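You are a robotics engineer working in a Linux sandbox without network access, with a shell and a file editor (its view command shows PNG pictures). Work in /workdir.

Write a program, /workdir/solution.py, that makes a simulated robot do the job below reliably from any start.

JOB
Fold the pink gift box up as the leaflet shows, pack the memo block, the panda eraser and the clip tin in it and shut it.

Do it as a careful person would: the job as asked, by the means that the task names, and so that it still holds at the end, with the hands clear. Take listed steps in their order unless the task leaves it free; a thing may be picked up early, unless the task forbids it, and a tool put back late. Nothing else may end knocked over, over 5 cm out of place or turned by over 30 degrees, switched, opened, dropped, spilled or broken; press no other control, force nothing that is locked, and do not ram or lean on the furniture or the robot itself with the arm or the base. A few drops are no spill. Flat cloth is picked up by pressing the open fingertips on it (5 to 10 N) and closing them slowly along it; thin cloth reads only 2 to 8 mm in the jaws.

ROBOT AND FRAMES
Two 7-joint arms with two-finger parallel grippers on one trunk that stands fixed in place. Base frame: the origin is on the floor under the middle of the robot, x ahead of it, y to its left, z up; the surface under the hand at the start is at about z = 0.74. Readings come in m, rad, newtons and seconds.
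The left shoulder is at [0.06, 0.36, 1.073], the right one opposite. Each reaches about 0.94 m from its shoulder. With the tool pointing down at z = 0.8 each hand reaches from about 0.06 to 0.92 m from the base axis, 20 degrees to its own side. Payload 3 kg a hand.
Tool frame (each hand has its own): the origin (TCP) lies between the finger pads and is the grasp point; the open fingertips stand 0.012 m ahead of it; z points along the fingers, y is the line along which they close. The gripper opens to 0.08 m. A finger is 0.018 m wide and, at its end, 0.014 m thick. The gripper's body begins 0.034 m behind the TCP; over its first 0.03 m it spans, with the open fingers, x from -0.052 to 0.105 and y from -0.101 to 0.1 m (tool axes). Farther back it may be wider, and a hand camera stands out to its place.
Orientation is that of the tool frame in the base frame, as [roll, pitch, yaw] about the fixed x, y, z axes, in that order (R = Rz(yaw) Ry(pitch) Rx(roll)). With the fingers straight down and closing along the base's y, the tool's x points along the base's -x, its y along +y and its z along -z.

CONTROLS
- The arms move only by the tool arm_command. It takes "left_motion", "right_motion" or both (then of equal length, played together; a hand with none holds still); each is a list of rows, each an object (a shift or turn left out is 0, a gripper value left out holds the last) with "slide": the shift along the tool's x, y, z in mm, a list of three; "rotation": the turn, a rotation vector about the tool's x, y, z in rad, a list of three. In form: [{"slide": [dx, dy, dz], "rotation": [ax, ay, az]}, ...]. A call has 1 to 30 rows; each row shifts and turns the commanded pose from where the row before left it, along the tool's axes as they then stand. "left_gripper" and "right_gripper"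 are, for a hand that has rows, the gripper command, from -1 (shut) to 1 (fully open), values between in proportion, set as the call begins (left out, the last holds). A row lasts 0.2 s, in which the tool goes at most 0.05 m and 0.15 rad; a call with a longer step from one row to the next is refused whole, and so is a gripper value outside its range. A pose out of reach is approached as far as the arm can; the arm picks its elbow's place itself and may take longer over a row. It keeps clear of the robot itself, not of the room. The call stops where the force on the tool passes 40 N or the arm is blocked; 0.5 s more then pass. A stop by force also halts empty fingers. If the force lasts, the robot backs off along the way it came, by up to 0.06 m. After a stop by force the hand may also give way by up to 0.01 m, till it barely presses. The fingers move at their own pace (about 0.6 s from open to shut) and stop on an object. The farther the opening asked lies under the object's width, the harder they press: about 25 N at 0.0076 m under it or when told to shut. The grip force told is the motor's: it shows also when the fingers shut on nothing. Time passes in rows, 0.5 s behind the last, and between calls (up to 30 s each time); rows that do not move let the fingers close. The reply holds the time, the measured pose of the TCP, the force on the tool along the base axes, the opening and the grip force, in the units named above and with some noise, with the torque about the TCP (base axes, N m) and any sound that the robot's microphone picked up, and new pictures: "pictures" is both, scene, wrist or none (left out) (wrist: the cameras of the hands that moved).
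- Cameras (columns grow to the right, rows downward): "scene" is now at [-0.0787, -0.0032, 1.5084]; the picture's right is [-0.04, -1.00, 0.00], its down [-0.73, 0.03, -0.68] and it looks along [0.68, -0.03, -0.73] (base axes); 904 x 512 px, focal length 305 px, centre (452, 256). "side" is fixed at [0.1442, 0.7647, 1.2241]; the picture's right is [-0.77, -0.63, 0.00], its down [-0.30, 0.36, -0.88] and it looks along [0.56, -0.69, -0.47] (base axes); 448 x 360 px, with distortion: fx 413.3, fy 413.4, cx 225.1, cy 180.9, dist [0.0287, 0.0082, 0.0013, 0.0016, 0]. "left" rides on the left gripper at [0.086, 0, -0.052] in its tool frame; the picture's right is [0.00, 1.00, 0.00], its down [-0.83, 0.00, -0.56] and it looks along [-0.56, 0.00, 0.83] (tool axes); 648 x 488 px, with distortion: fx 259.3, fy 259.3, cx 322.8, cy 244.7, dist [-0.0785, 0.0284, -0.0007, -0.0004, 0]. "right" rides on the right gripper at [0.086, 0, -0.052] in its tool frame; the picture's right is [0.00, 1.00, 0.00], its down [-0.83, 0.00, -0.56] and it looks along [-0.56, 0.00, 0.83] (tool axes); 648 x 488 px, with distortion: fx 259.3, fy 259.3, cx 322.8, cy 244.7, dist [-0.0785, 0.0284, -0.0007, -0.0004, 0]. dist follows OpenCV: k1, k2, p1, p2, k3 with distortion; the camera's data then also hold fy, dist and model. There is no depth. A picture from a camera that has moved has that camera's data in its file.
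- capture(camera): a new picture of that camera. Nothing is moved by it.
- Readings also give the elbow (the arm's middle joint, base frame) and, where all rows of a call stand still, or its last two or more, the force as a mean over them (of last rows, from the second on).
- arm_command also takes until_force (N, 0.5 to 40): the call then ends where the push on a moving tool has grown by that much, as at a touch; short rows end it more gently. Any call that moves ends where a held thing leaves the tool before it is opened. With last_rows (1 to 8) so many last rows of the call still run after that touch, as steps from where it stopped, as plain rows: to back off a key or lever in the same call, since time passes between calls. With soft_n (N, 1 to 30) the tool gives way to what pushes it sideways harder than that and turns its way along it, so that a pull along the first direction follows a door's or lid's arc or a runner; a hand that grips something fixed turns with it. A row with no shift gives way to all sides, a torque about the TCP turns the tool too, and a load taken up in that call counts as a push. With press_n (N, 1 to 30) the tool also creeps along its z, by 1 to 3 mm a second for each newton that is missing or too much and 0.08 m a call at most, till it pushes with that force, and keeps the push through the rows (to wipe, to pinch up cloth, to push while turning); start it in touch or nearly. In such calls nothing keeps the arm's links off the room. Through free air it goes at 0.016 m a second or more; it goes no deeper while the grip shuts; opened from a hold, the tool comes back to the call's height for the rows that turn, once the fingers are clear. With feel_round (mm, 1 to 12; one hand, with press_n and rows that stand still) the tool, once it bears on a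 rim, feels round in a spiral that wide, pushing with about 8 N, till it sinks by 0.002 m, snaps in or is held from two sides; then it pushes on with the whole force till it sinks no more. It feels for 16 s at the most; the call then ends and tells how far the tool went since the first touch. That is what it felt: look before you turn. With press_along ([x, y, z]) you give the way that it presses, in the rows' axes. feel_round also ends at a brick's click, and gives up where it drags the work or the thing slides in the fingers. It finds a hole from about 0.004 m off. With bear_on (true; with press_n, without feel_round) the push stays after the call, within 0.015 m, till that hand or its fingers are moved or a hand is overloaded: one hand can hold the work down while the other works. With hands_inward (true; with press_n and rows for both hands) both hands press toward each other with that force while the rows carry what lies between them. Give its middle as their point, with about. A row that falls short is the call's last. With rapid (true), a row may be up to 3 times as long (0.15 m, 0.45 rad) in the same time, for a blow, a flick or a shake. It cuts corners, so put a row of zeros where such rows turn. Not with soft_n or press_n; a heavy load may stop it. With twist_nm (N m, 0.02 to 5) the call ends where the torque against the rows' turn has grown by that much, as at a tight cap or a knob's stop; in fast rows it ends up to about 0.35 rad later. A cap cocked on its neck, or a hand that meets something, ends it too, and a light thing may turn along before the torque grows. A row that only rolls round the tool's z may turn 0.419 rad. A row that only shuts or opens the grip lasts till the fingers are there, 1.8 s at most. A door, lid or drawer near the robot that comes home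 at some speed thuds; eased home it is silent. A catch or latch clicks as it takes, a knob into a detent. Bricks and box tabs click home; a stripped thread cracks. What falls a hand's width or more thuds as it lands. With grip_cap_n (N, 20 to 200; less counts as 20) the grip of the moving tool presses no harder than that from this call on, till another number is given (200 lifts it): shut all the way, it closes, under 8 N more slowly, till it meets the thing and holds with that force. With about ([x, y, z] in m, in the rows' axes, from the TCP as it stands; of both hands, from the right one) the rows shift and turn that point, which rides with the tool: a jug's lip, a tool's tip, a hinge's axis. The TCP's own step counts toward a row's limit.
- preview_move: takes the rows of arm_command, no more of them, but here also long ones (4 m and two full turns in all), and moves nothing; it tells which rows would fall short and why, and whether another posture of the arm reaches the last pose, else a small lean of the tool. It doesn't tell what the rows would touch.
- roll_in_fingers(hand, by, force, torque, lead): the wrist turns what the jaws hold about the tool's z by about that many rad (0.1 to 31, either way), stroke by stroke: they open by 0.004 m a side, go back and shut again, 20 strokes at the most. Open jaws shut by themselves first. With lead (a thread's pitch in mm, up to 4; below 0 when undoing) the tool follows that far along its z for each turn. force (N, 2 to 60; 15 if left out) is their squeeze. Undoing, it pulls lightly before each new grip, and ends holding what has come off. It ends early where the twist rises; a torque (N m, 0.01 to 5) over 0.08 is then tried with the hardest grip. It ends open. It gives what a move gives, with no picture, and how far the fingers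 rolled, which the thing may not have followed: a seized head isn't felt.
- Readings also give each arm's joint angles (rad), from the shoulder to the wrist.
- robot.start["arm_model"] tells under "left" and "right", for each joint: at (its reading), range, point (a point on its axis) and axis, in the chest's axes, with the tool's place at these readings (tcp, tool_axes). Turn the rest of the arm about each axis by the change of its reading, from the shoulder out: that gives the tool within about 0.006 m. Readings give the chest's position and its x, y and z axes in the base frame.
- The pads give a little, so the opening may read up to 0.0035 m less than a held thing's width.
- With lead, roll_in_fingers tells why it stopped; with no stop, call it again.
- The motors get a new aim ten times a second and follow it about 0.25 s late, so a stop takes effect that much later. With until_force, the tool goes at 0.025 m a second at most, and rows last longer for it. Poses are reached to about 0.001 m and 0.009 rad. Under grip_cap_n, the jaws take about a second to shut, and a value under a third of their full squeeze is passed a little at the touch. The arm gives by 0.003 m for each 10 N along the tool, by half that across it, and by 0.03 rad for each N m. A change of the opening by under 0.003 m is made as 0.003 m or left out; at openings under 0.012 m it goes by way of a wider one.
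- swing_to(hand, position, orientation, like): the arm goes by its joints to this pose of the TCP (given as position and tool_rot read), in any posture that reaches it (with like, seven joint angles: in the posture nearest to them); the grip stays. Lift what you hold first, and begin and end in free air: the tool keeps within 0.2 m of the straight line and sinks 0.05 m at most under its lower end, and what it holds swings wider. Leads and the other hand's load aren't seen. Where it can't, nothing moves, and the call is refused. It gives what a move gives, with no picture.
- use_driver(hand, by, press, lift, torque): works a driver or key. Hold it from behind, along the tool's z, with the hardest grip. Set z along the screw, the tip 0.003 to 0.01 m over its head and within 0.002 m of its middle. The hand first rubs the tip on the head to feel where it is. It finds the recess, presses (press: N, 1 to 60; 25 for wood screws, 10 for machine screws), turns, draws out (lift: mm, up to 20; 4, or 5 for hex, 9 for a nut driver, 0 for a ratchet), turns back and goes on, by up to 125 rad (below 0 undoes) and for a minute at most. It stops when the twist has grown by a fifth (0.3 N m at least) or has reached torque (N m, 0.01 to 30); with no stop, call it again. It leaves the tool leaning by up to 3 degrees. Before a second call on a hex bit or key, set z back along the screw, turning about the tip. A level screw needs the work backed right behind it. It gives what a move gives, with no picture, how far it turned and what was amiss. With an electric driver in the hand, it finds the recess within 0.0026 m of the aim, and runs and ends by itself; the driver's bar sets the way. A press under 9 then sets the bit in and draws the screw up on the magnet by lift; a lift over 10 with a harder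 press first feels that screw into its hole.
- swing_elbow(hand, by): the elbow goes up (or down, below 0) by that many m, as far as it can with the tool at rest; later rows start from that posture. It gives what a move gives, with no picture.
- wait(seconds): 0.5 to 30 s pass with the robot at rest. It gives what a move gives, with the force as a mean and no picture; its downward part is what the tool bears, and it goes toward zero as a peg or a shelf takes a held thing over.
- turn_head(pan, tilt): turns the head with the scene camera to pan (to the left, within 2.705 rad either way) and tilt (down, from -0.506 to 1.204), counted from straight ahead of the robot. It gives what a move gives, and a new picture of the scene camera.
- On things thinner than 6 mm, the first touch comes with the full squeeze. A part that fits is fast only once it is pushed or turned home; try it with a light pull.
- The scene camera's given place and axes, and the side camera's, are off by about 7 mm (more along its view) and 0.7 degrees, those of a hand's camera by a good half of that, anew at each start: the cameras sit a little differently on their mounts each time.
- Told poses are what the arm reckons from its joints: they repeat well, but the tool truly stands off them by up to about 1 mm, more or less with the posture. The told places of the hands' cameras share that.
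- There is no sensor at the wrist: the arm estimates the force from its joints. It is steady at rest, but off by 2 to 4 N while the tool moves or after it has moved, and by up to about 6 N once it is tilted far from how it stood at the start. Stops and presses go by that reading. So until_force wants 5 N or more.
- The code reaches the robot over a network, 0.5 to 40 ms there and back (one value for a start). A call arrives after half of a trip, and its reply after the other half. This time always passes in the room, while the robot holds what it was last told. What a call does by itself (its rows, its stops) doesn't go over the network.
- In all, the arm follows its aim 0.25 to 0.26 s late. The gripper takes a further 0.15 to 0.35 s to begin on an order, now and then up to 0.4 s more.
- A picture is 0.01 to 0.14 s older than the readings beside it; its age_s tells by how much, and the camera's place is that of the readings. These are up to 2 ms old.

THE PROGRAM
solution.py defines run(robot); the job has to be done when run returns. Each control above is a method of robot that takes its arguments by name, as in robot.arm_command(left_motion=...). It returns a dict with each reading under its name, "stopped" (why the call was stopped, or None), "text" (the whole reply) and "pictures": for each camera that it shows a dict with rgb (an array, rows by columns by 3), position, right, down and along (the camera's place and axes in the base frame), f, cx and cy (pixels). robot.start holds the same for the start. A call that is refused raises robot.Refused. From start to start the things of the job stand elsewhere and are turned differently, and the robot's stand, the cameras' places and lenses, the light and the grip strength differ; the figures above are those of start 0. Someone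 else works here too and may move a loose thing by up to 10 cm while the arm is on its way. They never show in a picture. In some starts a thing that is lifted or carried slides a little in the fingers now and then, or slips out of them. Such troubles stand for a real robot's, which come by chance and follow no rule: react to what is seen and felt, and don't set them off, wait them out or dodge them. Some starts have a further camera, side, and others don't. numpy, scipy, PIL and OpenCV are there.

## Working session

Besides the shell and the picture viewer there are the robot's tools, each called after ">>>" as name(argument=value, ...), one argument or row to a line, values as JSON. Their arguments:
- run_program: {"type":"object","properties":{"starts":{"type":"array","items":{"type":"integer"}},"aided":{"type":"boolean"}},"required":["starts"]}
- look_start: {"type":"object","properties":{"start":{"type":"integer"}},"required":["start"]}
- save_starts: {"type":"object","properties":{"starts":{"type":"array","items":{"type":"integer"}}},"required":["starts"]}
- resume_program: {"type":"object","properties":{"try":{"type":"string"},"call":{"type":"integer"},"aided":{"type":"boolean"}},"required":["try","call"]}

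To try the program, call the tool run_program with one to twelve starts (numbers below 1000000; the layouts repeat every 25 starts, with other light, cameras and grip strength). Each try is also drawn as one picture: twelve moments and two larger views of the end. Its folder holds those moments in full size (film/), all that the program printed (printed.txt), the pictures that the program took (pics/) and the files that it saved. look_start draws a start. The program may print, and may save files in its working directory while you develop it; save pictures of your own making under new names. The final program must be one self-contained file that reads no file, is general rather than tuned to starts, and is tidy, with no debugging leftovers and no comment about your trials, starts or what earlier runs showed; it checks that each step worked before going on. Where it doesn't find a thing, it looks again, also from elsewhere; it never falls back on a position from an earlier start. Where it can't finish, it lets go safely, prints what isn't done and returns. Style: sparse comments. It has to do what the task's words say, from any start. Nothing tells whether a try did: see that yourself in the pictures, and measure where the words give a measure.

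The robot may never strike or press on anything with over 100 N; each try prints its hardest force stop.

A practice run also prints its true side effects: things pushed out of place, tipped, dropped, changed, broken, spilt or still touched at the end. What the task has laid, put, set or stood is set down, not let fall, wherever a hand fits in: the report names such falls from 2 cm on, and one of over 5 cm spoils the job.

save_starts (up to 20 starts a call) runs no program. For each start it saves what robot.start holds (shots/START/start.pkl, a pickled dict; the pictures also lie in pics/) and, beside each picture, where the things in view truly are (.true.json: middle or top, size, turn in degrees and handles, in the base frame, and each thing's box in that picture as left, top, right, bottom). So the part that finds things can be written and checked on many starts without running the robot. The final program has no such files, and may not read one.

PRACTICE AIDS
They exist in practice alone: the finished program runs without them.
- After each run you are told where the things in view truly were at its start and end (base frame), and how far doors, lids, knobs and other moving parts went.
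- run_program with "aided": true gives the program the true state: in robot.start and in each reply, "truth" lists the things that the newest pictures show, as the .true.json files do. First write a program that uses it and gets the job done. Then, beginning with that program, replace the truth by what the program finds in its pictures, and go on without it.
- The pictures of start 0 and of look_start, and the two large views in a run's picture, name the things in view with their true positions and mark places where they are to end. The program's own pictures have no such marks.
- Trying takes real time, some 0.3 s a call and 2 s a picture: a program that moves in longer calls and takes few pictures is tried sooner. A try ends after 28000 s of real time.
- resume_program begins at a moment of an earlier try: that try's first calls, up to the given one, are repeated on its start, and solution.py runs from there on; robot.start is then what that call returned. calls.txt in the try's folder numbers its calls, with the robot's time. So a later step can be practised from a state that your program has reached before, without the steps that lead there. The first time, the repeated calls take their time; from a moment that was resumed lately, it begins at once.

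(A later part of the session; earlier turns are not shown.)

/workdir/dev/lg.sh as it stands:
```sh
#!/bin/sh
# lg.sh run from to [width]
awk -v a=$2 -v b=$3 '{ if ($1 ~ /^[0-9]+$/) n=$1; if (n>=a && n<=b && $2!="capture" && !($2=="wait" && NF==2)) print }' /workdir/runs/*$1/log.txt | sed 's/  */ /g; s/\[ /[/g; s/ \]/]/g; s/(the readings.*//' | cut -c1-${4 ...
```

View /workdir/start0/pics/000_scene.png

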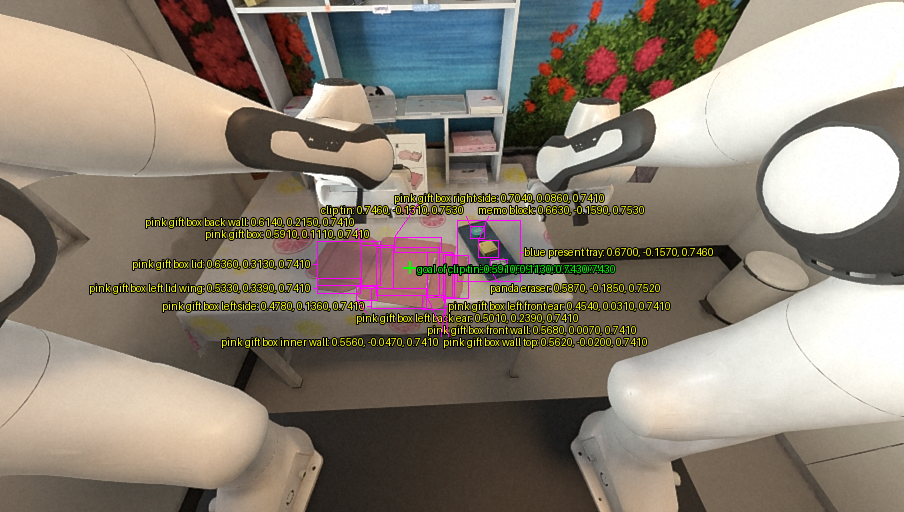

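```bash
cd /workdir; cat runs/04*/log.txt | grep -v "^FIT\|^ITEM\|^STAGE\|^DONE\|^CAL" | grep -o "stopped.*\|row [0-9].*\|the .*\|heard.*" | sed 's/[0-9.]\+/N/g; s/left/H/g; s/right/H/g' | cut -c1-210 | sort | uniq -c | sort -rn | head -30; grep -h "STAGE" runs/043_start7/log.txt runs/042_start0/log.txt; ls runs/043_start7/*.pkl | grep state; head -c 600 runs/043_start7/calls.txt
```

```text
     31 stopped in row N (H hand): the force on the tool passed its limit at N N (the readings are from after the stop); the commanded pose is now the measured one
     16 the arm can: row N (row N: the arm would meet the other arm; short by N m and N rad)
     14 the arm can: row N (row N: the arm is stretched; short by N m and N rad)
      7 heard: click, click
      5 the arm can: row N (row N: the arm would meet the robot's body; short by N m and N rad)
      4 the H forearm leant on something, up to N N
      3 stopped in row N (H hand): the held thing H the tool; the commanded pose is now the measured one
      3 stopped in row N (H ha
      2 the side walls don't stand call N
      2 the box can't be made out call N
      2 the H forearm leant on something, up to N N stopped in row N (H hand): the arm was blocked (forearm on the other arm); the commanded pose is now the measured one
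      1 the tabs aren't in their slots call N
      1 the ears don't stay in call N
      1 the box won't slide into reach call N
      1 the back wall stays flat call N
      1 the arm can: row N (row N: the arm would meet the other arm; short by N m and N rad) the H forearm leant on something, up to N N stopped in row N (H hand): the arm was blocked (hand on something out
      1 the arm can: row N (row N: the arm would meet the other arm; short by N m and N rad) the H forearm leant on something, up to N N
      1 the arm can: row N (row N: joint N at its end (N is at the shoulder); short by N m and N rad)
      1 the H forearm leant on something, up to N N stopped in row N (H hand): the force on the tool passed its limit at N N (the readings are from after the stop); the commanded pose is now the measured one
      1 stopped in row N (H hand): the arm was blocked (hand on something outside); the commanded pose is now the measured one
STAGE prepare () call 0 t=0
STAGE fold_sides () call 34 t=47
STAGE fold_ears (1,) call 97 t=178
STAGE fold_ears (-1,) call 113 t=218
STAGE raise_front () call 135 t=266
STAGE roll_front () call 280 t=545
STAGE fold_lid () call 304 t=595
STAGE prepare () call 0 t=0
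STAGE fold_sides () call 47 t=64
STAGE fold_ears (1,) call 93 t=160
STAGE fold_ears (-1,) call 108 t=198
STAGE raise_front () call 130 t=246
STAGE roll_front () call 169 t=334
STAGE fold_lid () call 246 t=471
STAGE fold_back () call 310 t=596
STAGE pack ('memo block',) call 328 t=633
STAGE pack ('clip tin',) call 347 t=664
STAGE pack ('panda eraser',) call 365 t=693
STAGE shut () call 387 t=729
runs/043_start7/state034.pkl
runs/043_start7/state097.pkl
runs/043_start7/state113.pkl
runs/043_start7/state135.pkl
runs/043_start7/state280.pkl
runs/043_start7/state304.pkl
1 1.6 s arm_command
2 2.7 s wait
3 2.7 s capture
4 6.6 s arm_command
5 7.6 s wait
6 7.6 s capture
7 9.0 s arm_command
8 10.0 s wait
9 10.0 s capture
10 12.0 s arm_command
11 13.4 s arm_command
12 18.5 s arm_command
13 19.4 s arm_command
14 21.3 s arm_command
15 22.3 s wait
16 22.4 s capture
17 23.7 s arm_command
18 24.7 s wait
19 24.7 s capture
20 28.5 s arm_command
21 29.5 s wait
22 29.5 s capture
23 34.2 s arm_command
24 35.3 s wait
25 35.3 s capture
26 37.9 s arm_command
27 38.9 s wait
28 38.9 s capture
29 43.2 s arm_command
30 44.3 s wait
31 44.3 s capture
32 46.1 s arm_command
33 47.1 s w
```

```bash
cd /workdir; for r in 042_start0 042_start2 042_start12 042_start16 043_start4 043_start7 043_start19 043_start23; do echo $r; awk '/^STAGE fold_sides/{exit} /^FIT|^HARD|^DONE|^CAL/{print}' runs/$r/log.txt | sed 's/doubt [^]]*]//; s/  */ /g' | cut -c1-110; done
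```

```text
042_start0
FIT v2 left BAD 75 0.38 at [599.3 104.7] -12.4 err [ 9.4 -4.3] 0.2 
FIT v3 left good 119 0.48 at [593.6 113.6] -12.8 err [2.1 3.1] -0.2 
HARD at call 15
FIT v5 left good 78 0.43 at [593.3 122.8] -11.9 err [ 8.5 -2.1] 0.3 
HARD at call 22
FIT v6 left BAD 70 0.36 at [565.5 172.7] -6.3 err [ 9.1 -3.9] 0.4 
FIT v7 left good 116 0.48 at [564.7 179.4] -6.5 err [7.5 2.7] 0.1 
CAL [-2.94, -0.61, -7.86, -0.11, -0.52, 0.07] [-1.75, -0.92, 3.9, 0.07, -0.26, -0.08] err [-1. -0.8] -0.2
DONE prepare edge 466.0 goal [560. 180.] tray -51.21931478167288
042_start2
FIT v2 left good 81 0.42 at [624.3 137.2] -12.7 err [-1.1 -0.8] -0.5 
FIT v4 left good 89 0.46 at [573.7 176.1] -7.3 err [3.4 0.8] 0.5 
FIT v5 left good 90 0.46 at [564.1 179.6] -5.7 err [3.9 0.6] 0.4 
CAL [-2.63, -1.25, -4.4, -0.35, 0.01, 0.43] [0.56, -3.05, 11.29, 0.03, -0.23, -0.19] err [-0.6 -0.4] -0.3
DONE prepare edge 462.0 goal [560. 184.9] tray -37.10387933381561
042_start12
FIT v2 left good 171 0.88 at [713.8 284.5] 9.3 err [-5.4 -3.5] -0.2 
FIT v4 left good 166 0.85 at [588.4 245.4] 1.4 err [-5.7 -3.4] -0.1 
FIT v5 left good 163 0.83 at [569.5 245.6] 0.1 err [-5.9 -3.4] -0.1 
CAL [6.35, -1.88, 0.18, -0.03, 0.09, -0.35] [0.02, 1.52, 3.09, 0.38, -0.15, -0.44] err [ 0.6 -1.5] 0.3
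DONE prepare edge 502.0 goal [564. 245.9] tray 23.898868773533877
042_start16
FIT v2 left good 81 0.41 at [676.8 43.2] 33.8 err [ 1.1 -2.4] 0.7 
FIT v4 left good 94 0.48 at [579.5 183.1] 11.1 err [-0.1 0.1] 0.6 
FIT v5 left good 92 0.48 at [571.8 239.8] 4.0 err [-0.3 -0.5] 0.5 
FIT v6 left good 97 0.49 at [572.3 180.2] 2.0 err [-0.3 -0.2] 0.4 
CAL [4.58, -1.78, -6.17, -0.23, -0.33, -0.24] [-2.47, 3.76, 4.67, 0.37, -0.14, -0.06] err [-0.7 -0.3] -0.0
DONE prepare edge 506.0 goal [568. 180.] tray -164.21734373677037
043_start4
FIT v2 left BAD 77 0.39 at [546.2 136.7] -30.5 err [-2.1 -2.8] 0.6 
FIT v3 left good 128 0.52 at [544.1 133.6] -31.1 err [-2.3 -6.5] -0.0 
FIT v5 left good 79 0.42 at [496.3 167.3] -23.8 err [-5.8 -3.9] -0.3 
FIT v6 left good 79 0.42 at [494.3 230.2] -16.3 err [-6.2 -3. ] -0.2 
HARD at call 29
FIT v7 left BAD 77 0.39 at [494.1 193.9] -12.3 err [-6.5 -3. ] -0.4 
FIT v8 left good 129 0.52 at [494.2 190.3] -11.6 err [-5.7 -6.6] 0.3 
FIT v9 left good 79 0.40 at [496.6 237.9] -8.0 err [-6.6 -3. ] -0.4 
HARD at call 46
FIT v10 left BAD 75 0.38 at [497.2 226.5] -8.0 err [-7.3 -3.3] -0.5 
FIT v11 left good 130 0.52 at [501.8 223.1] -7.5 err [-2.2 -6.2] 0.1 
043_start7
FIT v2 left good 100 0.51 at [518.6 90.6] -1.5 err [ 4.5 -4.2] 0.3 
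FIT v4 left good 89 0.46 at [466.6 175.3] -2.4 err [ 1.7 -3.9] -0.5 
CAL [-0.58, -3.05, 1.96, 0.15, -0.37, -0.34] [2.14, 2.73, -0.64, 0.4, -0.05, -0.03] err [-0.4 -1. ] 0.0
DONE prepare edge 358.0 goal [458. 180.] tray -113.60550122155234
043_start19
FIT v2 left good 78 0.40 at [635.7 190.6] 13.6 err [2. 3.9] -0.3 
FIT v4 left BAD 76 0.39 at [528.6 189.4] 3.8 err [1.6 3.9] -0.2 
FIT v5 left good 123 0.49 at [530.4 180.7] 3.9 err [ 2.7 -5. ] -0.1 
FIT v6 left BAD 73 0.38 at [520.4 195.5] 1.7 err [9.3 3.3] 0.4 
FIT v7 left good 119 0.48 at [513.9 187.7] 1.4 err [ 2.7 -4.3] 0.1 
CAL [-2.65, 2.27, 9.82, 0.28, -0.37, -0.27] [1.09, 3.55, 1.15, 0.11, 0.4, -0.64] err [-0.1 -1.8] 0.0
DONE prepare edge 406.0 goal [506. 188.5] tray -33.46783632922387
043_start23
FIT v2 left good 121 0.62 at [715.6 170.2] 24.8 err [-0.6 -5. ] -0.5 
FIT v4 left good 154 0.79 at [638.8 207.2] 10.3 err [-0.3 -5. ] -0.4 
FIT v5 left good 147 0.76 at [622.3 263.4] 2.2 err [ 0. -5.2] -0.5 
FIT v6 left good 161 0.82 at [620.1 201.6] 0.1 err [-0.2 -5.3] -0.4 
CAL [2.89, -3.94, -3.02, -0.11, -0.48, -0.62] [-2.99, 2.64, -6.03, -0.16, -0.17, -0.08] err [-0.7 -0.6] -0.0
DONE prepare edge 556.0 goal [618. 202.9] tray -19.08657048910078
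```

```bash
cd /workdir; dev/lg.sh 043_start7 274 304 160; grep STAGE runs/043_start19/log.txt | tail -2
```

```text
274 r [1.2 -157. 86.7] e[1.2 -2. 2.1] F [-1 -5 6] w0/31N |o22 [0 1 1] -0 iw=12 wt=12 fw=40 
275 r [0.5 -91. 107.2] F [-1 -2 3] w0/32N |o22 [0 1 2] -0 iw=6 wt=7 fw=87 rbe=88 
277 r [-0. -117.3 105.6] F [-1 0 0] w0/31N |o22 [0 1 3] -0 1 iw=4 wt=4 fw=73 bw=1 
278 r [0.4 -120.2 201.2] F [0 0 0] w80 |o22 [0 0 2] -0 bw=-0 lbe=92 iw=1 wt=1 fw=46 lfe=91 
FIT v32 right good 157 0.93 at [459.9 181.5] -0.9 doubt [0.4 0.3 0.1] err [-0.5 0.1] 0.1 front=48(45.7) top=-2(0.8)
DONE raise_front edge 358.0 goal [458. 180.] tray -113.60550122155234
STAGE roll_front () call 280 t=545
281 r [0.6 -202.3 64.5] F [1 2 1] w34 |o23 [0 -1 2] -0 
282 r [0.9 -109.8 85.5] F [1 -3 1] w34 |o22 [0 -1 3] -0 1 iw=3 wt=4 fw=91 bw=1 
283 r [1.1 -78.6 63.3] e[1.1 -2.1 2.6] F [-1 -6 5] w34 |o21 [0 -1 1] -0 wt=50 iw=12 fw=93 lfe=118 rfe=126 bw=-0 
284 r [1.2 -73.6 61.1] e[1.2 -2.1 4.5] F [-1 -6 12] w34 |o21 [1 -1 1] -0 wt=67 rs=83 
285 r [2.5 -71.1 66.] e[2.5 -5.8 19.3] ea16 F [0 -2 7] w34 |o21 [1 -1 1] -0 iw=10 fw=92 rfe=110 lfe=110 TOUCH
286 r [2.8 -69.9 65.3] e[2.8 -4.6 29.6] ea11 F [-2 -1 8] w34 |o24 [1 -1 1] -0 wt=66 iw=18 fw=92 rfe=106 lfe=106 rs=84 TOUCH
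287 r [3. -68.7 64.9] e[3. -1.9 41.2] ea9 F [0 -3 6] w31 |o24 [1 -1 1] -0 wt=69 iw=18 rfe=102 lfe=102 rs=86 TOUCH
288 r [-0.8 -67.8 17.5] F [-1 -3 8] w32/4N |o24 [1 -1 1] -0 iw=56 fw=89 wt=96 lfe=90 rfe=90 ls=90 rs=90 
289 r [-0.6 -71.8 17.8] F [2 6 5] w24/40N |o24 [1 -1 2] -0 iw=73 wt=90 lfe=90 rfe=90 bw=-1 
290 r [-0.6 -71.9 17.8] F [2 6 6] w23/38N |o25 [1 -1 2] -0 
291 r [-1.3 -74.4 18.7] e[-1.3 0.6 -1.7] F [0 8 2] w20/37N |o21 [0 -1 3] -0 1 iw=81 l=4 wt=84 bw=-5 
292 wait iw=83 wt=83
293 r [-1.5 -78.1 19.2] e[-1.5 -0.6 -1.7] F [3 3 4] w15/32N |o21 [0 -2 3] -0 1 iw=98 l=3 wt=74 bw=-4 
295 r [-1.2 -80.6 19.2] e[-1.2 -0.6 -1.7] ea2 F [0 4 4] w12/37N |o22 [0 -2 4] -0 2 iw=108 l=6 wt=72 bw=-7 
297 r [-1.1 -80. 18.9] e[-1.1 -1.8 0.2] F [-1 -2 10] w9/40N |o20 [0 -2 1] -0 fw=90 iw=99 l=0 wt=82 bw=-0 heard: click, click
299 r [-0.9 -78.5 18.8] e[-0.9 -2.5 -0.9] F [-1 -2 8] w31 |o21 [0 -2 1] -0 iw=97 
301 r [-0.5 -76.4 107.2] e[-0.5 -0.4 -2.8] F [0 -1 1] w31 |o21 [0 -2 2] -0 fw=90 
302 r [-0.3 -119.3 198.4] e[-0.3 0.7 -1.6] F [0 0 0] w80 |o21 [0 -2 2] -0 
FIT v33 right good 100 0.94 at [459.3 181.] -0.9 doubt [0.4 0.2 0.2] err [-1.1 0.8] 0.2 front=85(89.5)
DONE roll_front edge 358.0 goal [458. 180.] tray -113.60550122155234
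STAGE fold_lid () call 304 t=595
STAGE roll_front () call 187 t=378
STAGE fold_lid () call 212 t=426
```

```bash
cd /workdir; dev/lg.sh 043_start19 188 204 150; echo; dev/lg.sh 043_start7 305 335 140
```

```text
188 r [0.1 -200.7 64.6] F [0 2 -1] w34 |o21 [0 1 2] -0 
189 r [0.1 -108.3 85.3] F [1 -1 -1] w34 |o24 [0 1 3] -0 1 iw=3 wt=4 fw=90 bw=1 
190 r [-0.1 -78.4 62.4] e[-0.1 -1.8 1.6] F [-2 -5 2] w34 |o23 [0 1 1] -0 wt=56 iw=11 lfe=100 rfe=101 bw=-0 
191 r [0. -72.4 59.2] e[0. -0.9 2.6] F [-1 -3 5] w34 |o23 [0 1 1] -0 wt=74 
192 r [-0.2 -65.3 49.] e[-0.2 0. 2.3] F [2 -2 5] w34 |o23 [0 1 1] -0 wt=84 iw=37 lfe=94 rfe=94 ls=89 rs=89 
193 r [0.1 -65.3 39.4] e[0.1 0. 3.7] F [2 -2 6] w35/2N |o24 [0 1 1] -0 wt=96 lfe=93 rfe=93 ls=90 rs=90 
194 r [0. -67. 28.7] e[0. -0.2 5.] F [2 1 0] w31/3N |o23 [0 1 2] -0 iw=50 wt=98 lfe=92 rfe=92 stopped in row 5 (right hand): the held thing left the t
195 r [0.4 -67.2 26.8] e[0.4 -0.4 3.1] F [-1 0 6] w30/2N |o23 [0 1 1] -0 iw=51 
196 r [1.2 -67.4 20.6] e[1.2 -0.6 2.9] F [-1 0 6] w30 |o24 [0 1 1] -0 iw=55 rfe=92 
197 r [1. -72.1 20.2] e[1. 0.9 2.5] F [-1 0 3] w22/21N |o24 [0 1 2] -0 iw=80 fw=89 wt=85 rfe=90 lfe=90 rs=89 ls=89 
198 r [0.9 -72.7 19.6] e[0.9 0.3 1.9] F [-1 -2 3] w20/22N |o24 [0 1 1] -0 iw=88 fw=90 wt=78 
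199 r [0.7 -77.1 20.1] e[0.7 -2. -0.3] F [1 -3 1] w12/22N |o24 [0 1 2] -0 iw=106 l=1 wt=70 bw=-1 
201 r [0.4 -78.1 20.4] F [3 1 -3] w11/21N |o22 [0 1 3] -0 1 iw=109 l=4 wt=71 bw=-5 
203 r [0.1 -78.5 20.7] e[0.1 1.6 -0.2] F [2 5 -4] w12/24N |o22 [0 1 4] -0 2 l=6 bw=-7 
204 wait iw=109 wt=71

305 l [9.3 190. 33.3] e[-1.3 0.5 18.2] F [-1 0 2] w80 |o2 [1 -1 2] -0 
306 l [0.3 280.2 200.2] F [0 -1 3] w80 |o1 [1 -1 2] -0 
307 r [-1.1 -79.5 38.] e[-1.1 -1.3 -1.7] F [0 1 1] w30 |o4 [1 -1 2] -0 
308 r [-1. -79.5 38.1] e[-1. -1.3 -1.6] F [1 1 1] w9/40N |o4 [1 -1 2] -0 iw=98 fw=90 wt=83 
309 r [-1.3 -78.8 38.7] F [0 1 1] w9/40N |o3 [1 -1 2] 0 
310 r [-1.2 -78.9 38.7] F [0 2 0] w30 |o3 [1 -1 1] 0 iw=97 wt=82 fw=90 
311 r [-0.7 -78.6 109.2] F [2 -1 0] w30 |o3 [1 -1 1] 0 
312 r [-0.1 -119.1 199.3] F [0 0 2] w80 |o3 [1 -1 1] 0 
FIT v34 right good 101 0.94 at [458.5 80.] -0.1 doubt [0.4 0.2 0.2] err [-0.8 1.] -0.1 
315 r [-1. 163.8 17.7] e[-1. -1.2 -4.] F [-1 -4 7] w30 |o4 [1 -1 2] 0 
316 r [0.1 164.8 22.1] F [0 0 1] w30 |o4 [1 -1 2] 0 
317 r [0.1 164.6 17.6] e[0.1 -0.4 8.9] F [-1 -1 2] w30 |o3 [2 -1 2] 0 TOUCH
318 r [1.2 166. 17.] F [-5 -6 28] w30 |o3 [3 1 2] 0 
319 l [1.2 280.5 200.5] F [-1 -1 3] w80 |o29 [3 1 2] 0 
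FIT v35 left good 116 0.81 at [460.4 82.3] -0.3 doubt [0.7 0.2 0.2] err [-0.2 0.9] -0.1 
322 l [146.7 254.8 19.5] F [-1 -1 4] w0/31N |o28 [1 -1 2] 0 
323 l [146.2 255.1 14.1] e[0.7 1.6 5.1] F [-1 1 3] w0/31N |o28 [1 -1 2] 0 TOUCH
324 l [145.7 254. 14.3] F [-1 0 4] w0/31N |o27 [1 -1 2] 0 
325 l [141.2 253.6 15.] e[14.7 0.2 0.4] F [1 2 3] w0/31N |o28 [1 -1 2] 0 rlw=1 TOUCH
326 l [139.7 254.2 14.] e[3.5 0.8 0.6] F [12 4 4] w0/31N |o28 [1 0 2] 0 rlw=0 
327 l [137.4 254.8 24.4] e[2.8 1.3 -0.6] F [10 3 -1] w0/31N |o27 [1 0 2] 0 rlw=16 
328 l [132.6 254.6 35.4] e[2.6 1.1 0.4] F [10 4 3] w0/31N |o29 [1 0 2] 0 rlw=32 
329 l [125.2 254.4 44.6] e[2.6 1. 1.4] F [7 2 4] w0/31N |o27 [1 0 2] 0 rlw=49 
331 l [145.4 253. 32.6] F [-3 -1 3] w0/31N |o27 [1 0 2] 0 rlw=23 
332 l [143.7 252.8 15.5] F [0 1 5] w0/31N |o30 [1 0 2] 0 
333 l [104.5 253.1 41.7] F [3 -1 0] w0/31N |o30 [2 0 2] 0 rlw=83 
334 l [73.5 253.1 30.1] e[1.4 -0.3 1.5] F [5 0 5] w0/31N |o30 [2 0 2] 0 rlw=150 
335 wait rlw=151
```

```bash
cd /workdir; grep -n "meet\|leant\|blocked\|stretched\|at its end" runs/043_start19/log.txt runs/043_start7/log.txt runs/043_start4/log.txt| sed 's/  */ /g; s/runs.043_//; s/.log.txt:[0-9]*//; s/out of reach.*can://; s/F \[.*|o/|o/' | cut -c1-190 | awk 'NR%2==1' | head -14; cat dev/kin.py
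```

```text
start19:248 l [-139.8 253.7 9.8] e[-13.3 0.2 0.3] |o26 [2 0 2] 0 the left forearm leant on something, up to 21 N stopped in row 5 (left hand): the arm was blocked (forearm on the other arm);
start19:250 l [-136.4 253.9 18.4] e[-3.2 0.4 -1.5] |o27 [3 0 2] 0 llw=14 the left forearm leant on something, up to 12 N
start19:260 l [-83.7 254.3 41.2] e[38.8 0.8 -0.8] |o1 [ 7 -6 2] -5 llw=76 stopped in row 1 (left hand): the arm was blocked (hand on something outside); the commanded pose is now the measure
start7:75 l [131.2 0.3 44.9] e[22.5 0.3 -7.9] |o25 [2 2 6] -0 2 iw=1 rs=60 wt=1 fw=1 bw=-1 left hand  row 13 (row 13: the arm would meet the other arm; short by 0.004 m and 0.0 rad)
start7:78 l [131. 0.2 44.9] e[ 4. 0.2 -6.8] |o25 [2 2 6] -0 2 left hand  row 1 (row 1: the arm would meet the other arm; short by 0.013 m and 0.0 rad)
start7:137 l [ 0.2 45.3 80.7] e[ 0.2 0.3 59. ] |o1 [0 0 2] -0 left hand  row 19 (row 19: the arm would meet the other arm; short by 0.029 m and 0.0 rad)
start7:140 l [-0.1 45.5 65.5] e[-0.1 0.5 56.8] |o3 [0 0 2] -0 left hand  row 1 (row 1: the arm would meet the robot's body; short by 0.0 m and 0.0 rad)
start7:338 l [-144.4 254.5 98.7] e[ 1.1 1.1 79.7] |o5 [3 0 2] 0 left hand  row 1 (row 1: the arm would meet the other arm; short by 0.027 m and 0.0 rad) the left forearm leant on something, 
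start7:340 l [-145.4 253.6 98.3] |o9 [3 0 1] 0 the left forearm leant on something, up to 21 N
start7:347 l [-121.5 252.8 94.7] e[25. -0.7 60.8] |o4 [ 4 -1 1] 0 left hand  row 6 (row 6: the arm would meet the other arm; short by 0.008 m and 0.0 rad)
start7:349 l [-144.5 253.4 105.3] e[ 0. -0. 89.5] |o4 [ 4 -1 1] 0 left hand  row 1 (row 1: the arm would meet the other arm; short by 0.03 m and 0.0 rad)
start7:366 l [ 0.5 314.2 36. ] e[ 0.5 27.8 -8.5] |o2 [ -4 -19 1] -2 left hand  row 1 (row 1: the arm would meet the other arm; short by 0.003 m and 0.0 rad)
start7:372 l [-144.4 253. 111. ] e[ 0.1 -0.4 95.2] |o1 [-1 -9 2] -0 left hand  row 7 (row 7: the arm would meet the other arm; short by 0.031 m and 0.0 rad)
start7:380 l [ -0.3 307.8 39. ] e[-0.3 21.4 -5.5] |o2 [-1 -8 1] -0 left hand  row 3 (row 3: the arm would meet the other arm; short by 0.003 m and 0.0 rad)
import numpy as np,pickle
from scipy.spatial.transform import Rotation as Rot
from scipy.optimize import least_squares
st=pickle.load(open('/workdir/shots/0/start.pkl','rb')); M=st['arm_model']; CH=np.array(st['chest position'])
DOWN=np.array([[-1.,0,0],[0,1,0],[0,0,-1]])
def rz(a): return Rot.from_rotvec([0,0,np.radians(a)]).as_matrix()
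def ry(a): return Rot.from_rotvec([0,np.radians(a),0]).as_matrix()
def rx(a): return Rot.from_rotvec([np.radians(a),0,0]).as_matrix()
def fk(h,q):
    m=M[h]; R=np.eye(3); t=np.zeros(3); pts=[]; ax=[]
    for i in range(7):
        p=np.array(m['point'][i]); a=np.array(m['axis'][i]); a=a/np.linalg.norm(a)
        pts.append(R@p+t+CH); ax.append(R@a)
        Ri=Rot.from_rotvec(a*(q[i]-m['at'][i])).as_matrix()
        t=t+R@(p-Ri@p); R=R@Ri
    return R@np.array(m['tcp'])+t+CH, R@np.array(m['tool_axes']).T, np.array(pts), np.array(ax)
def ik(h,p,R,q0=None,w=0.02):
    m=M[h]; q=np.array(m['at'] if q0 is None else q0); lo,hi=np.array(m['range']).T; lo=lo.copy(); lo[3]=0.47
    ref=np.array([0,0,0,2,0,1,-0.8]); W=np.array([.3,.3,1,.1,.5,.1,.1])
    p0,R0,_,_=fk(h,q); rv=Rot.from_matrix(R@R0.T).as_rotvec()
    for s in list(np.linspace(0.1,1,10))+[1]*25:
        pt=p0+(p-p0)*s; Rt=Rot.from_rotvec(rv*s).as_matrix()@R0
        for k in range(2):
            x,Q,P,A=fk(h,q); J=np.vstack([np.cross(A,x-P).T,A.T*.3]); e=np.r_[pt-x,Rot.from_matrix(Rt@Q.T).as_rotvec()*.3]
            free=np.ones(7)
            for it in range(2):
                Jf=J*free; Ji=Jf.T@np.linalg.inv(Jf@Jf.T+1e-4*np.eye(6))
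                dq=Ji@e+(np.diag(free)-Ji@Jf)@(W*(ref-q))*.3
                free=free*((q+dq>lo)&(q+dq<hi))
            q=np.clip(q+np.clip(dq,-.3,.3),lo,hi)
    x,Q,P,A=fk(h,q)
    return q,np.linalg.norm(x-p)*1000,np.degrees(Rot.from_matrix(R@Q.T).magnitude()),P
if __name__=='__main__':
  np.set_printoptions(precision=2,suppress=True,linewidth=150)
  def t(name,h,p,R):
    for c in ((585,200),(555,240),(500,180)):
        q,e,a,P=ik(h,np.array([c[0]+p[0],c[1]+p[1],740+p[2]])/1000,R); print(name,c,q,'err %.0f %.1f'%(e,a),'slack %.0f'%(719-np.linalg.norm(P[4]-P[0])*1000))
  t('hold38','right',(20,-160,17),rx(38)@rz(-90)@DOWN)
  t('hold20','right',(20,-160,17),rx(20)@rz(-90)@DOWN)
  t('hold0','right',(20,-160,17),rz(90)@DOWN)
  t('ear25','right',(140,-120,40),rx(25)@rz(-90)@DOWN)
  t('ear15o','right',(140,-120,40),rx(15)@rz(90)@DOWN)
  t('ear15o','right',(100,-120,40),rx(15)@rz(90)@DOWN)
  t('ear15o','right',(82,-40,40),rx(15)@rz(90)@DOWN)
  t('roll','right',(0,-70,30),DOWN)
  t('far','left',(158,0,12),ry(15)@rz(-90)@DOWN)
  t('near','left',(-158,0,12),ry(-15)@rz(-90)@DOWN)
  t('lhold','left',(20,200,15),rz(-90)@DOWN)
```

```bash
cd /workdir; for r in runs/042_* runs/043_*; do awk '/^CAL/{c=1} /^STAGE/{s=$2} c&&/^FIT/{print s,$3,$4,$5,$6}' $r/log.txt; done | awk '{k=$1" "$2; n[k]++; a[k]=a[k]" "$5} END{for(k in n) print k, n[k], a[k]}' | python3 -c "
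import sys
for l in sys.stdin:
    w=l.split(); v=sorted(map(float,w[3:])); print(w[0],w[1],len(v),v[:4],v[len(v)//2])"; dev/lg.sh 042_start12 300 470 120 | grep -A60 "STAGE shut" | grep -v "^FIT" | cut -c1-130 | head -50
```

```text
shut right 5 [0.64, 0.88, 0.93, 0.96] 0.93
fold_ears right 16 [0.72, 0.79, 0.84, 0.85] 0.86
roll_front right 19 [0.77, 0.77, 0.77, 0.78] 0.92
raise_front right 31 [0.79, 0.8, 0.85, 0.85] 0.93
shut left 2 [0.77, 0.83] 0.83
fold_back left 10 [0.76, 0.76, 0.77, 0.78] 0.79
fold_sides left 37 [0.72, 0.72, 0.72, 0.72] 0.8
fold_ears left 10 [0.44, 0.51, 0.73, 0.78] 0.79
fold_lid right 5 [0.88, 0.93, 0.94, 0.96] 0.94
raise_front left 2 [0.77, 0.78] 0.78
fold_lid left 17 [0.08, 0.08, 0.1, 0.1] 0.59
STAGE shut () call 349 t=679
350 r [-0.6 -78.2 39.4] F [0 0 1] w30 |o1 [-1 0 1] -0 
351 r [-0.6 -78.4 39.4] F [0 0 1] w9/31N |o1 [-2 0 2] -0 wt=82 iw=99 
352 r [-1.1 -78.4 39.6] F [0 0 0] w9/31N |o1 [-2 0 2] 0 
353 r [-0.9 -78.5 39.6] F [0 -1 0] w30 |o1 [-2 0 1] 0 iw=97 
354 r [-1. -78.6 109.7] F [0 0 0] w30 |o1 [-2 0 1] 0 
355 r [-0.4 -120.3 199.4] F [0 0 1] w80 |o1 [-2 0 1] 0 
358 r [-1.1 -86. 72.] F [0 -1 1] w60 |o1 [0 0 1] -1 
359 r [-0.5 -86.2 64.4] e[-0.5 -0.2 5.7] F [-1 -1 4] w60 |o2 [0 0 1] -1 TOUCH
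360 r [-0.1 -85.9 64.] F [-4 -2 19] w60 |o2 [0 0 1] -1 
361 l [-0.4 240.5 301.1] F [1 -1 0] w80 |o19 [0 0 1] -1 
364 l [-0. 336. 113.2] F [-1 0 1] w0/24N |o19 [-2 0 1] -1 
365 l [-0.9 258.3 78.1] F [1 1 0] w0/25N |o20 [-2 0 1] -1 
366 l [-0.7 97.6 184.1] e[-0.7 -0.1 1.7] F [1 2 0] w0/24N |o19 [-2 1 1] -1 l=21 
367 l [-0. 15.6 158.4] e[-0. -0.2 1.7] F [0 2 1] w0/24N |o19 [-2 1 2] -1 l=37 
368 r [-2. -85.7 81.8] e[-0.5 -0.2 17.8] F [-1 1 1] w60 |o2 [-2 -1 1] -1 
369 r [-0.6 -169.8 110.7] F [1 0 2] w40 |o1 [-2 -4 1] -1 l=36 bw=91 
370 l [0.4 -30.3 101.8] e[0.4 -0.6 1.5] F [-1 1 2] w0/24N |o2 [-2 -9 1] -1 l=70 llw=88 
371 r [0.4 -190.3 170.1] F [-2 -1 -1] w80 |o2 [-2 11 1] -1 
374 r [0.7 -54. 135.9] F [-1 -1 -1] w40 |o2 [0 0 1] -1 
375 r [-0.7 -53.6 108.4] F [-2 1 3] w40 |o2 [0 0 1] -1 l=72 
376 l [2.2 -20.8 151.7] e[0.1 -0.4 1.7] F [0 0 -1] w0/24N |o3 [0 0 1] -1 
377 l [0.3 59.3 85.] e[0.3 -0.8 1.8] F [0 2 0] w80 |o3 [0 -9 1] -1 
378 l [0.2 54.7 68.9] F [0 0 1] w80 |o4 [0 -9 1] -1 
379 r [-0.4 -99.5 108.7] F [0 -2 2] w40 |o1 [0 -9 1] -1 lf=57 l=67 
380 r [-0.3 -95.1 83.5] F [-2 -1 3] w40 |o1 [-1 -5 1] 0 lf=64 l=78 bw=86 rbe=91 lbe=91 
381 r [1. -78.2 76.2] e[1. -1.7 -0.8] F [0 -4 2] w40 |o3 [-2 -1 1] 0 lf=105 l=74 bw=85 rbe=89 lbe=89 
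382 r [1. -78. 74.2] F [0 -3 2] w40 |o3 [-2 -1 2] 0 
383 l [0.3 54.5 68.7] e[0.3 0.9 1.8] F [0 4 1] w80 |o4 [-1 -1 1] 0 lf=107 l=77 
384 r [0.8 -78.4 71.8] F [0 -4 2] w40 |o4 [-1 -1 1] 0 
385 l [0.8 53.3 67.2] e[0.8 1.1 1.6] F [0 5 3] w80 |o5 [-1 0 1] 0 l=79 bw=86 
386 r [0.7 -79.4 70.4] F [0 -4 2] w40 |o6 [-1 0 1] 0 lf=106 
387 l [0.6 52.5 66.2] e[0.6 1.7 2.] F [0 5 3] w80 |o5 [-1 0 1] 0 lf=107 l=82 
388 r [-1. -168.9 109.9] F [1 -1 2] w40 |o2 [-1 -2 1] 0 lf=92 
389 l [0.4 45.3 57.8] e[0.4 -0.4 1.7] F [0 0 2] w80 |o2 [-1 -3 1] 0 l=94 bw=88 lf=86 
391 l [-0. 51.2 159.6] e[-0. 0.6 1.6] F [0 -1 -2] w80 |o2 [-1 -3 1] 0 
392 l [-0.1 241.4 301.4] F [0 -1 -1] w80 |o2 [-1 -3 1] 0 
394 r [-0.2 -188.7 169.5] F [0 0 0] w80 |o1 [-1 -3 1] 0 
DONE shut edge 502.0 goal [602. 163.9] tray 23.898868773533877
all done
```

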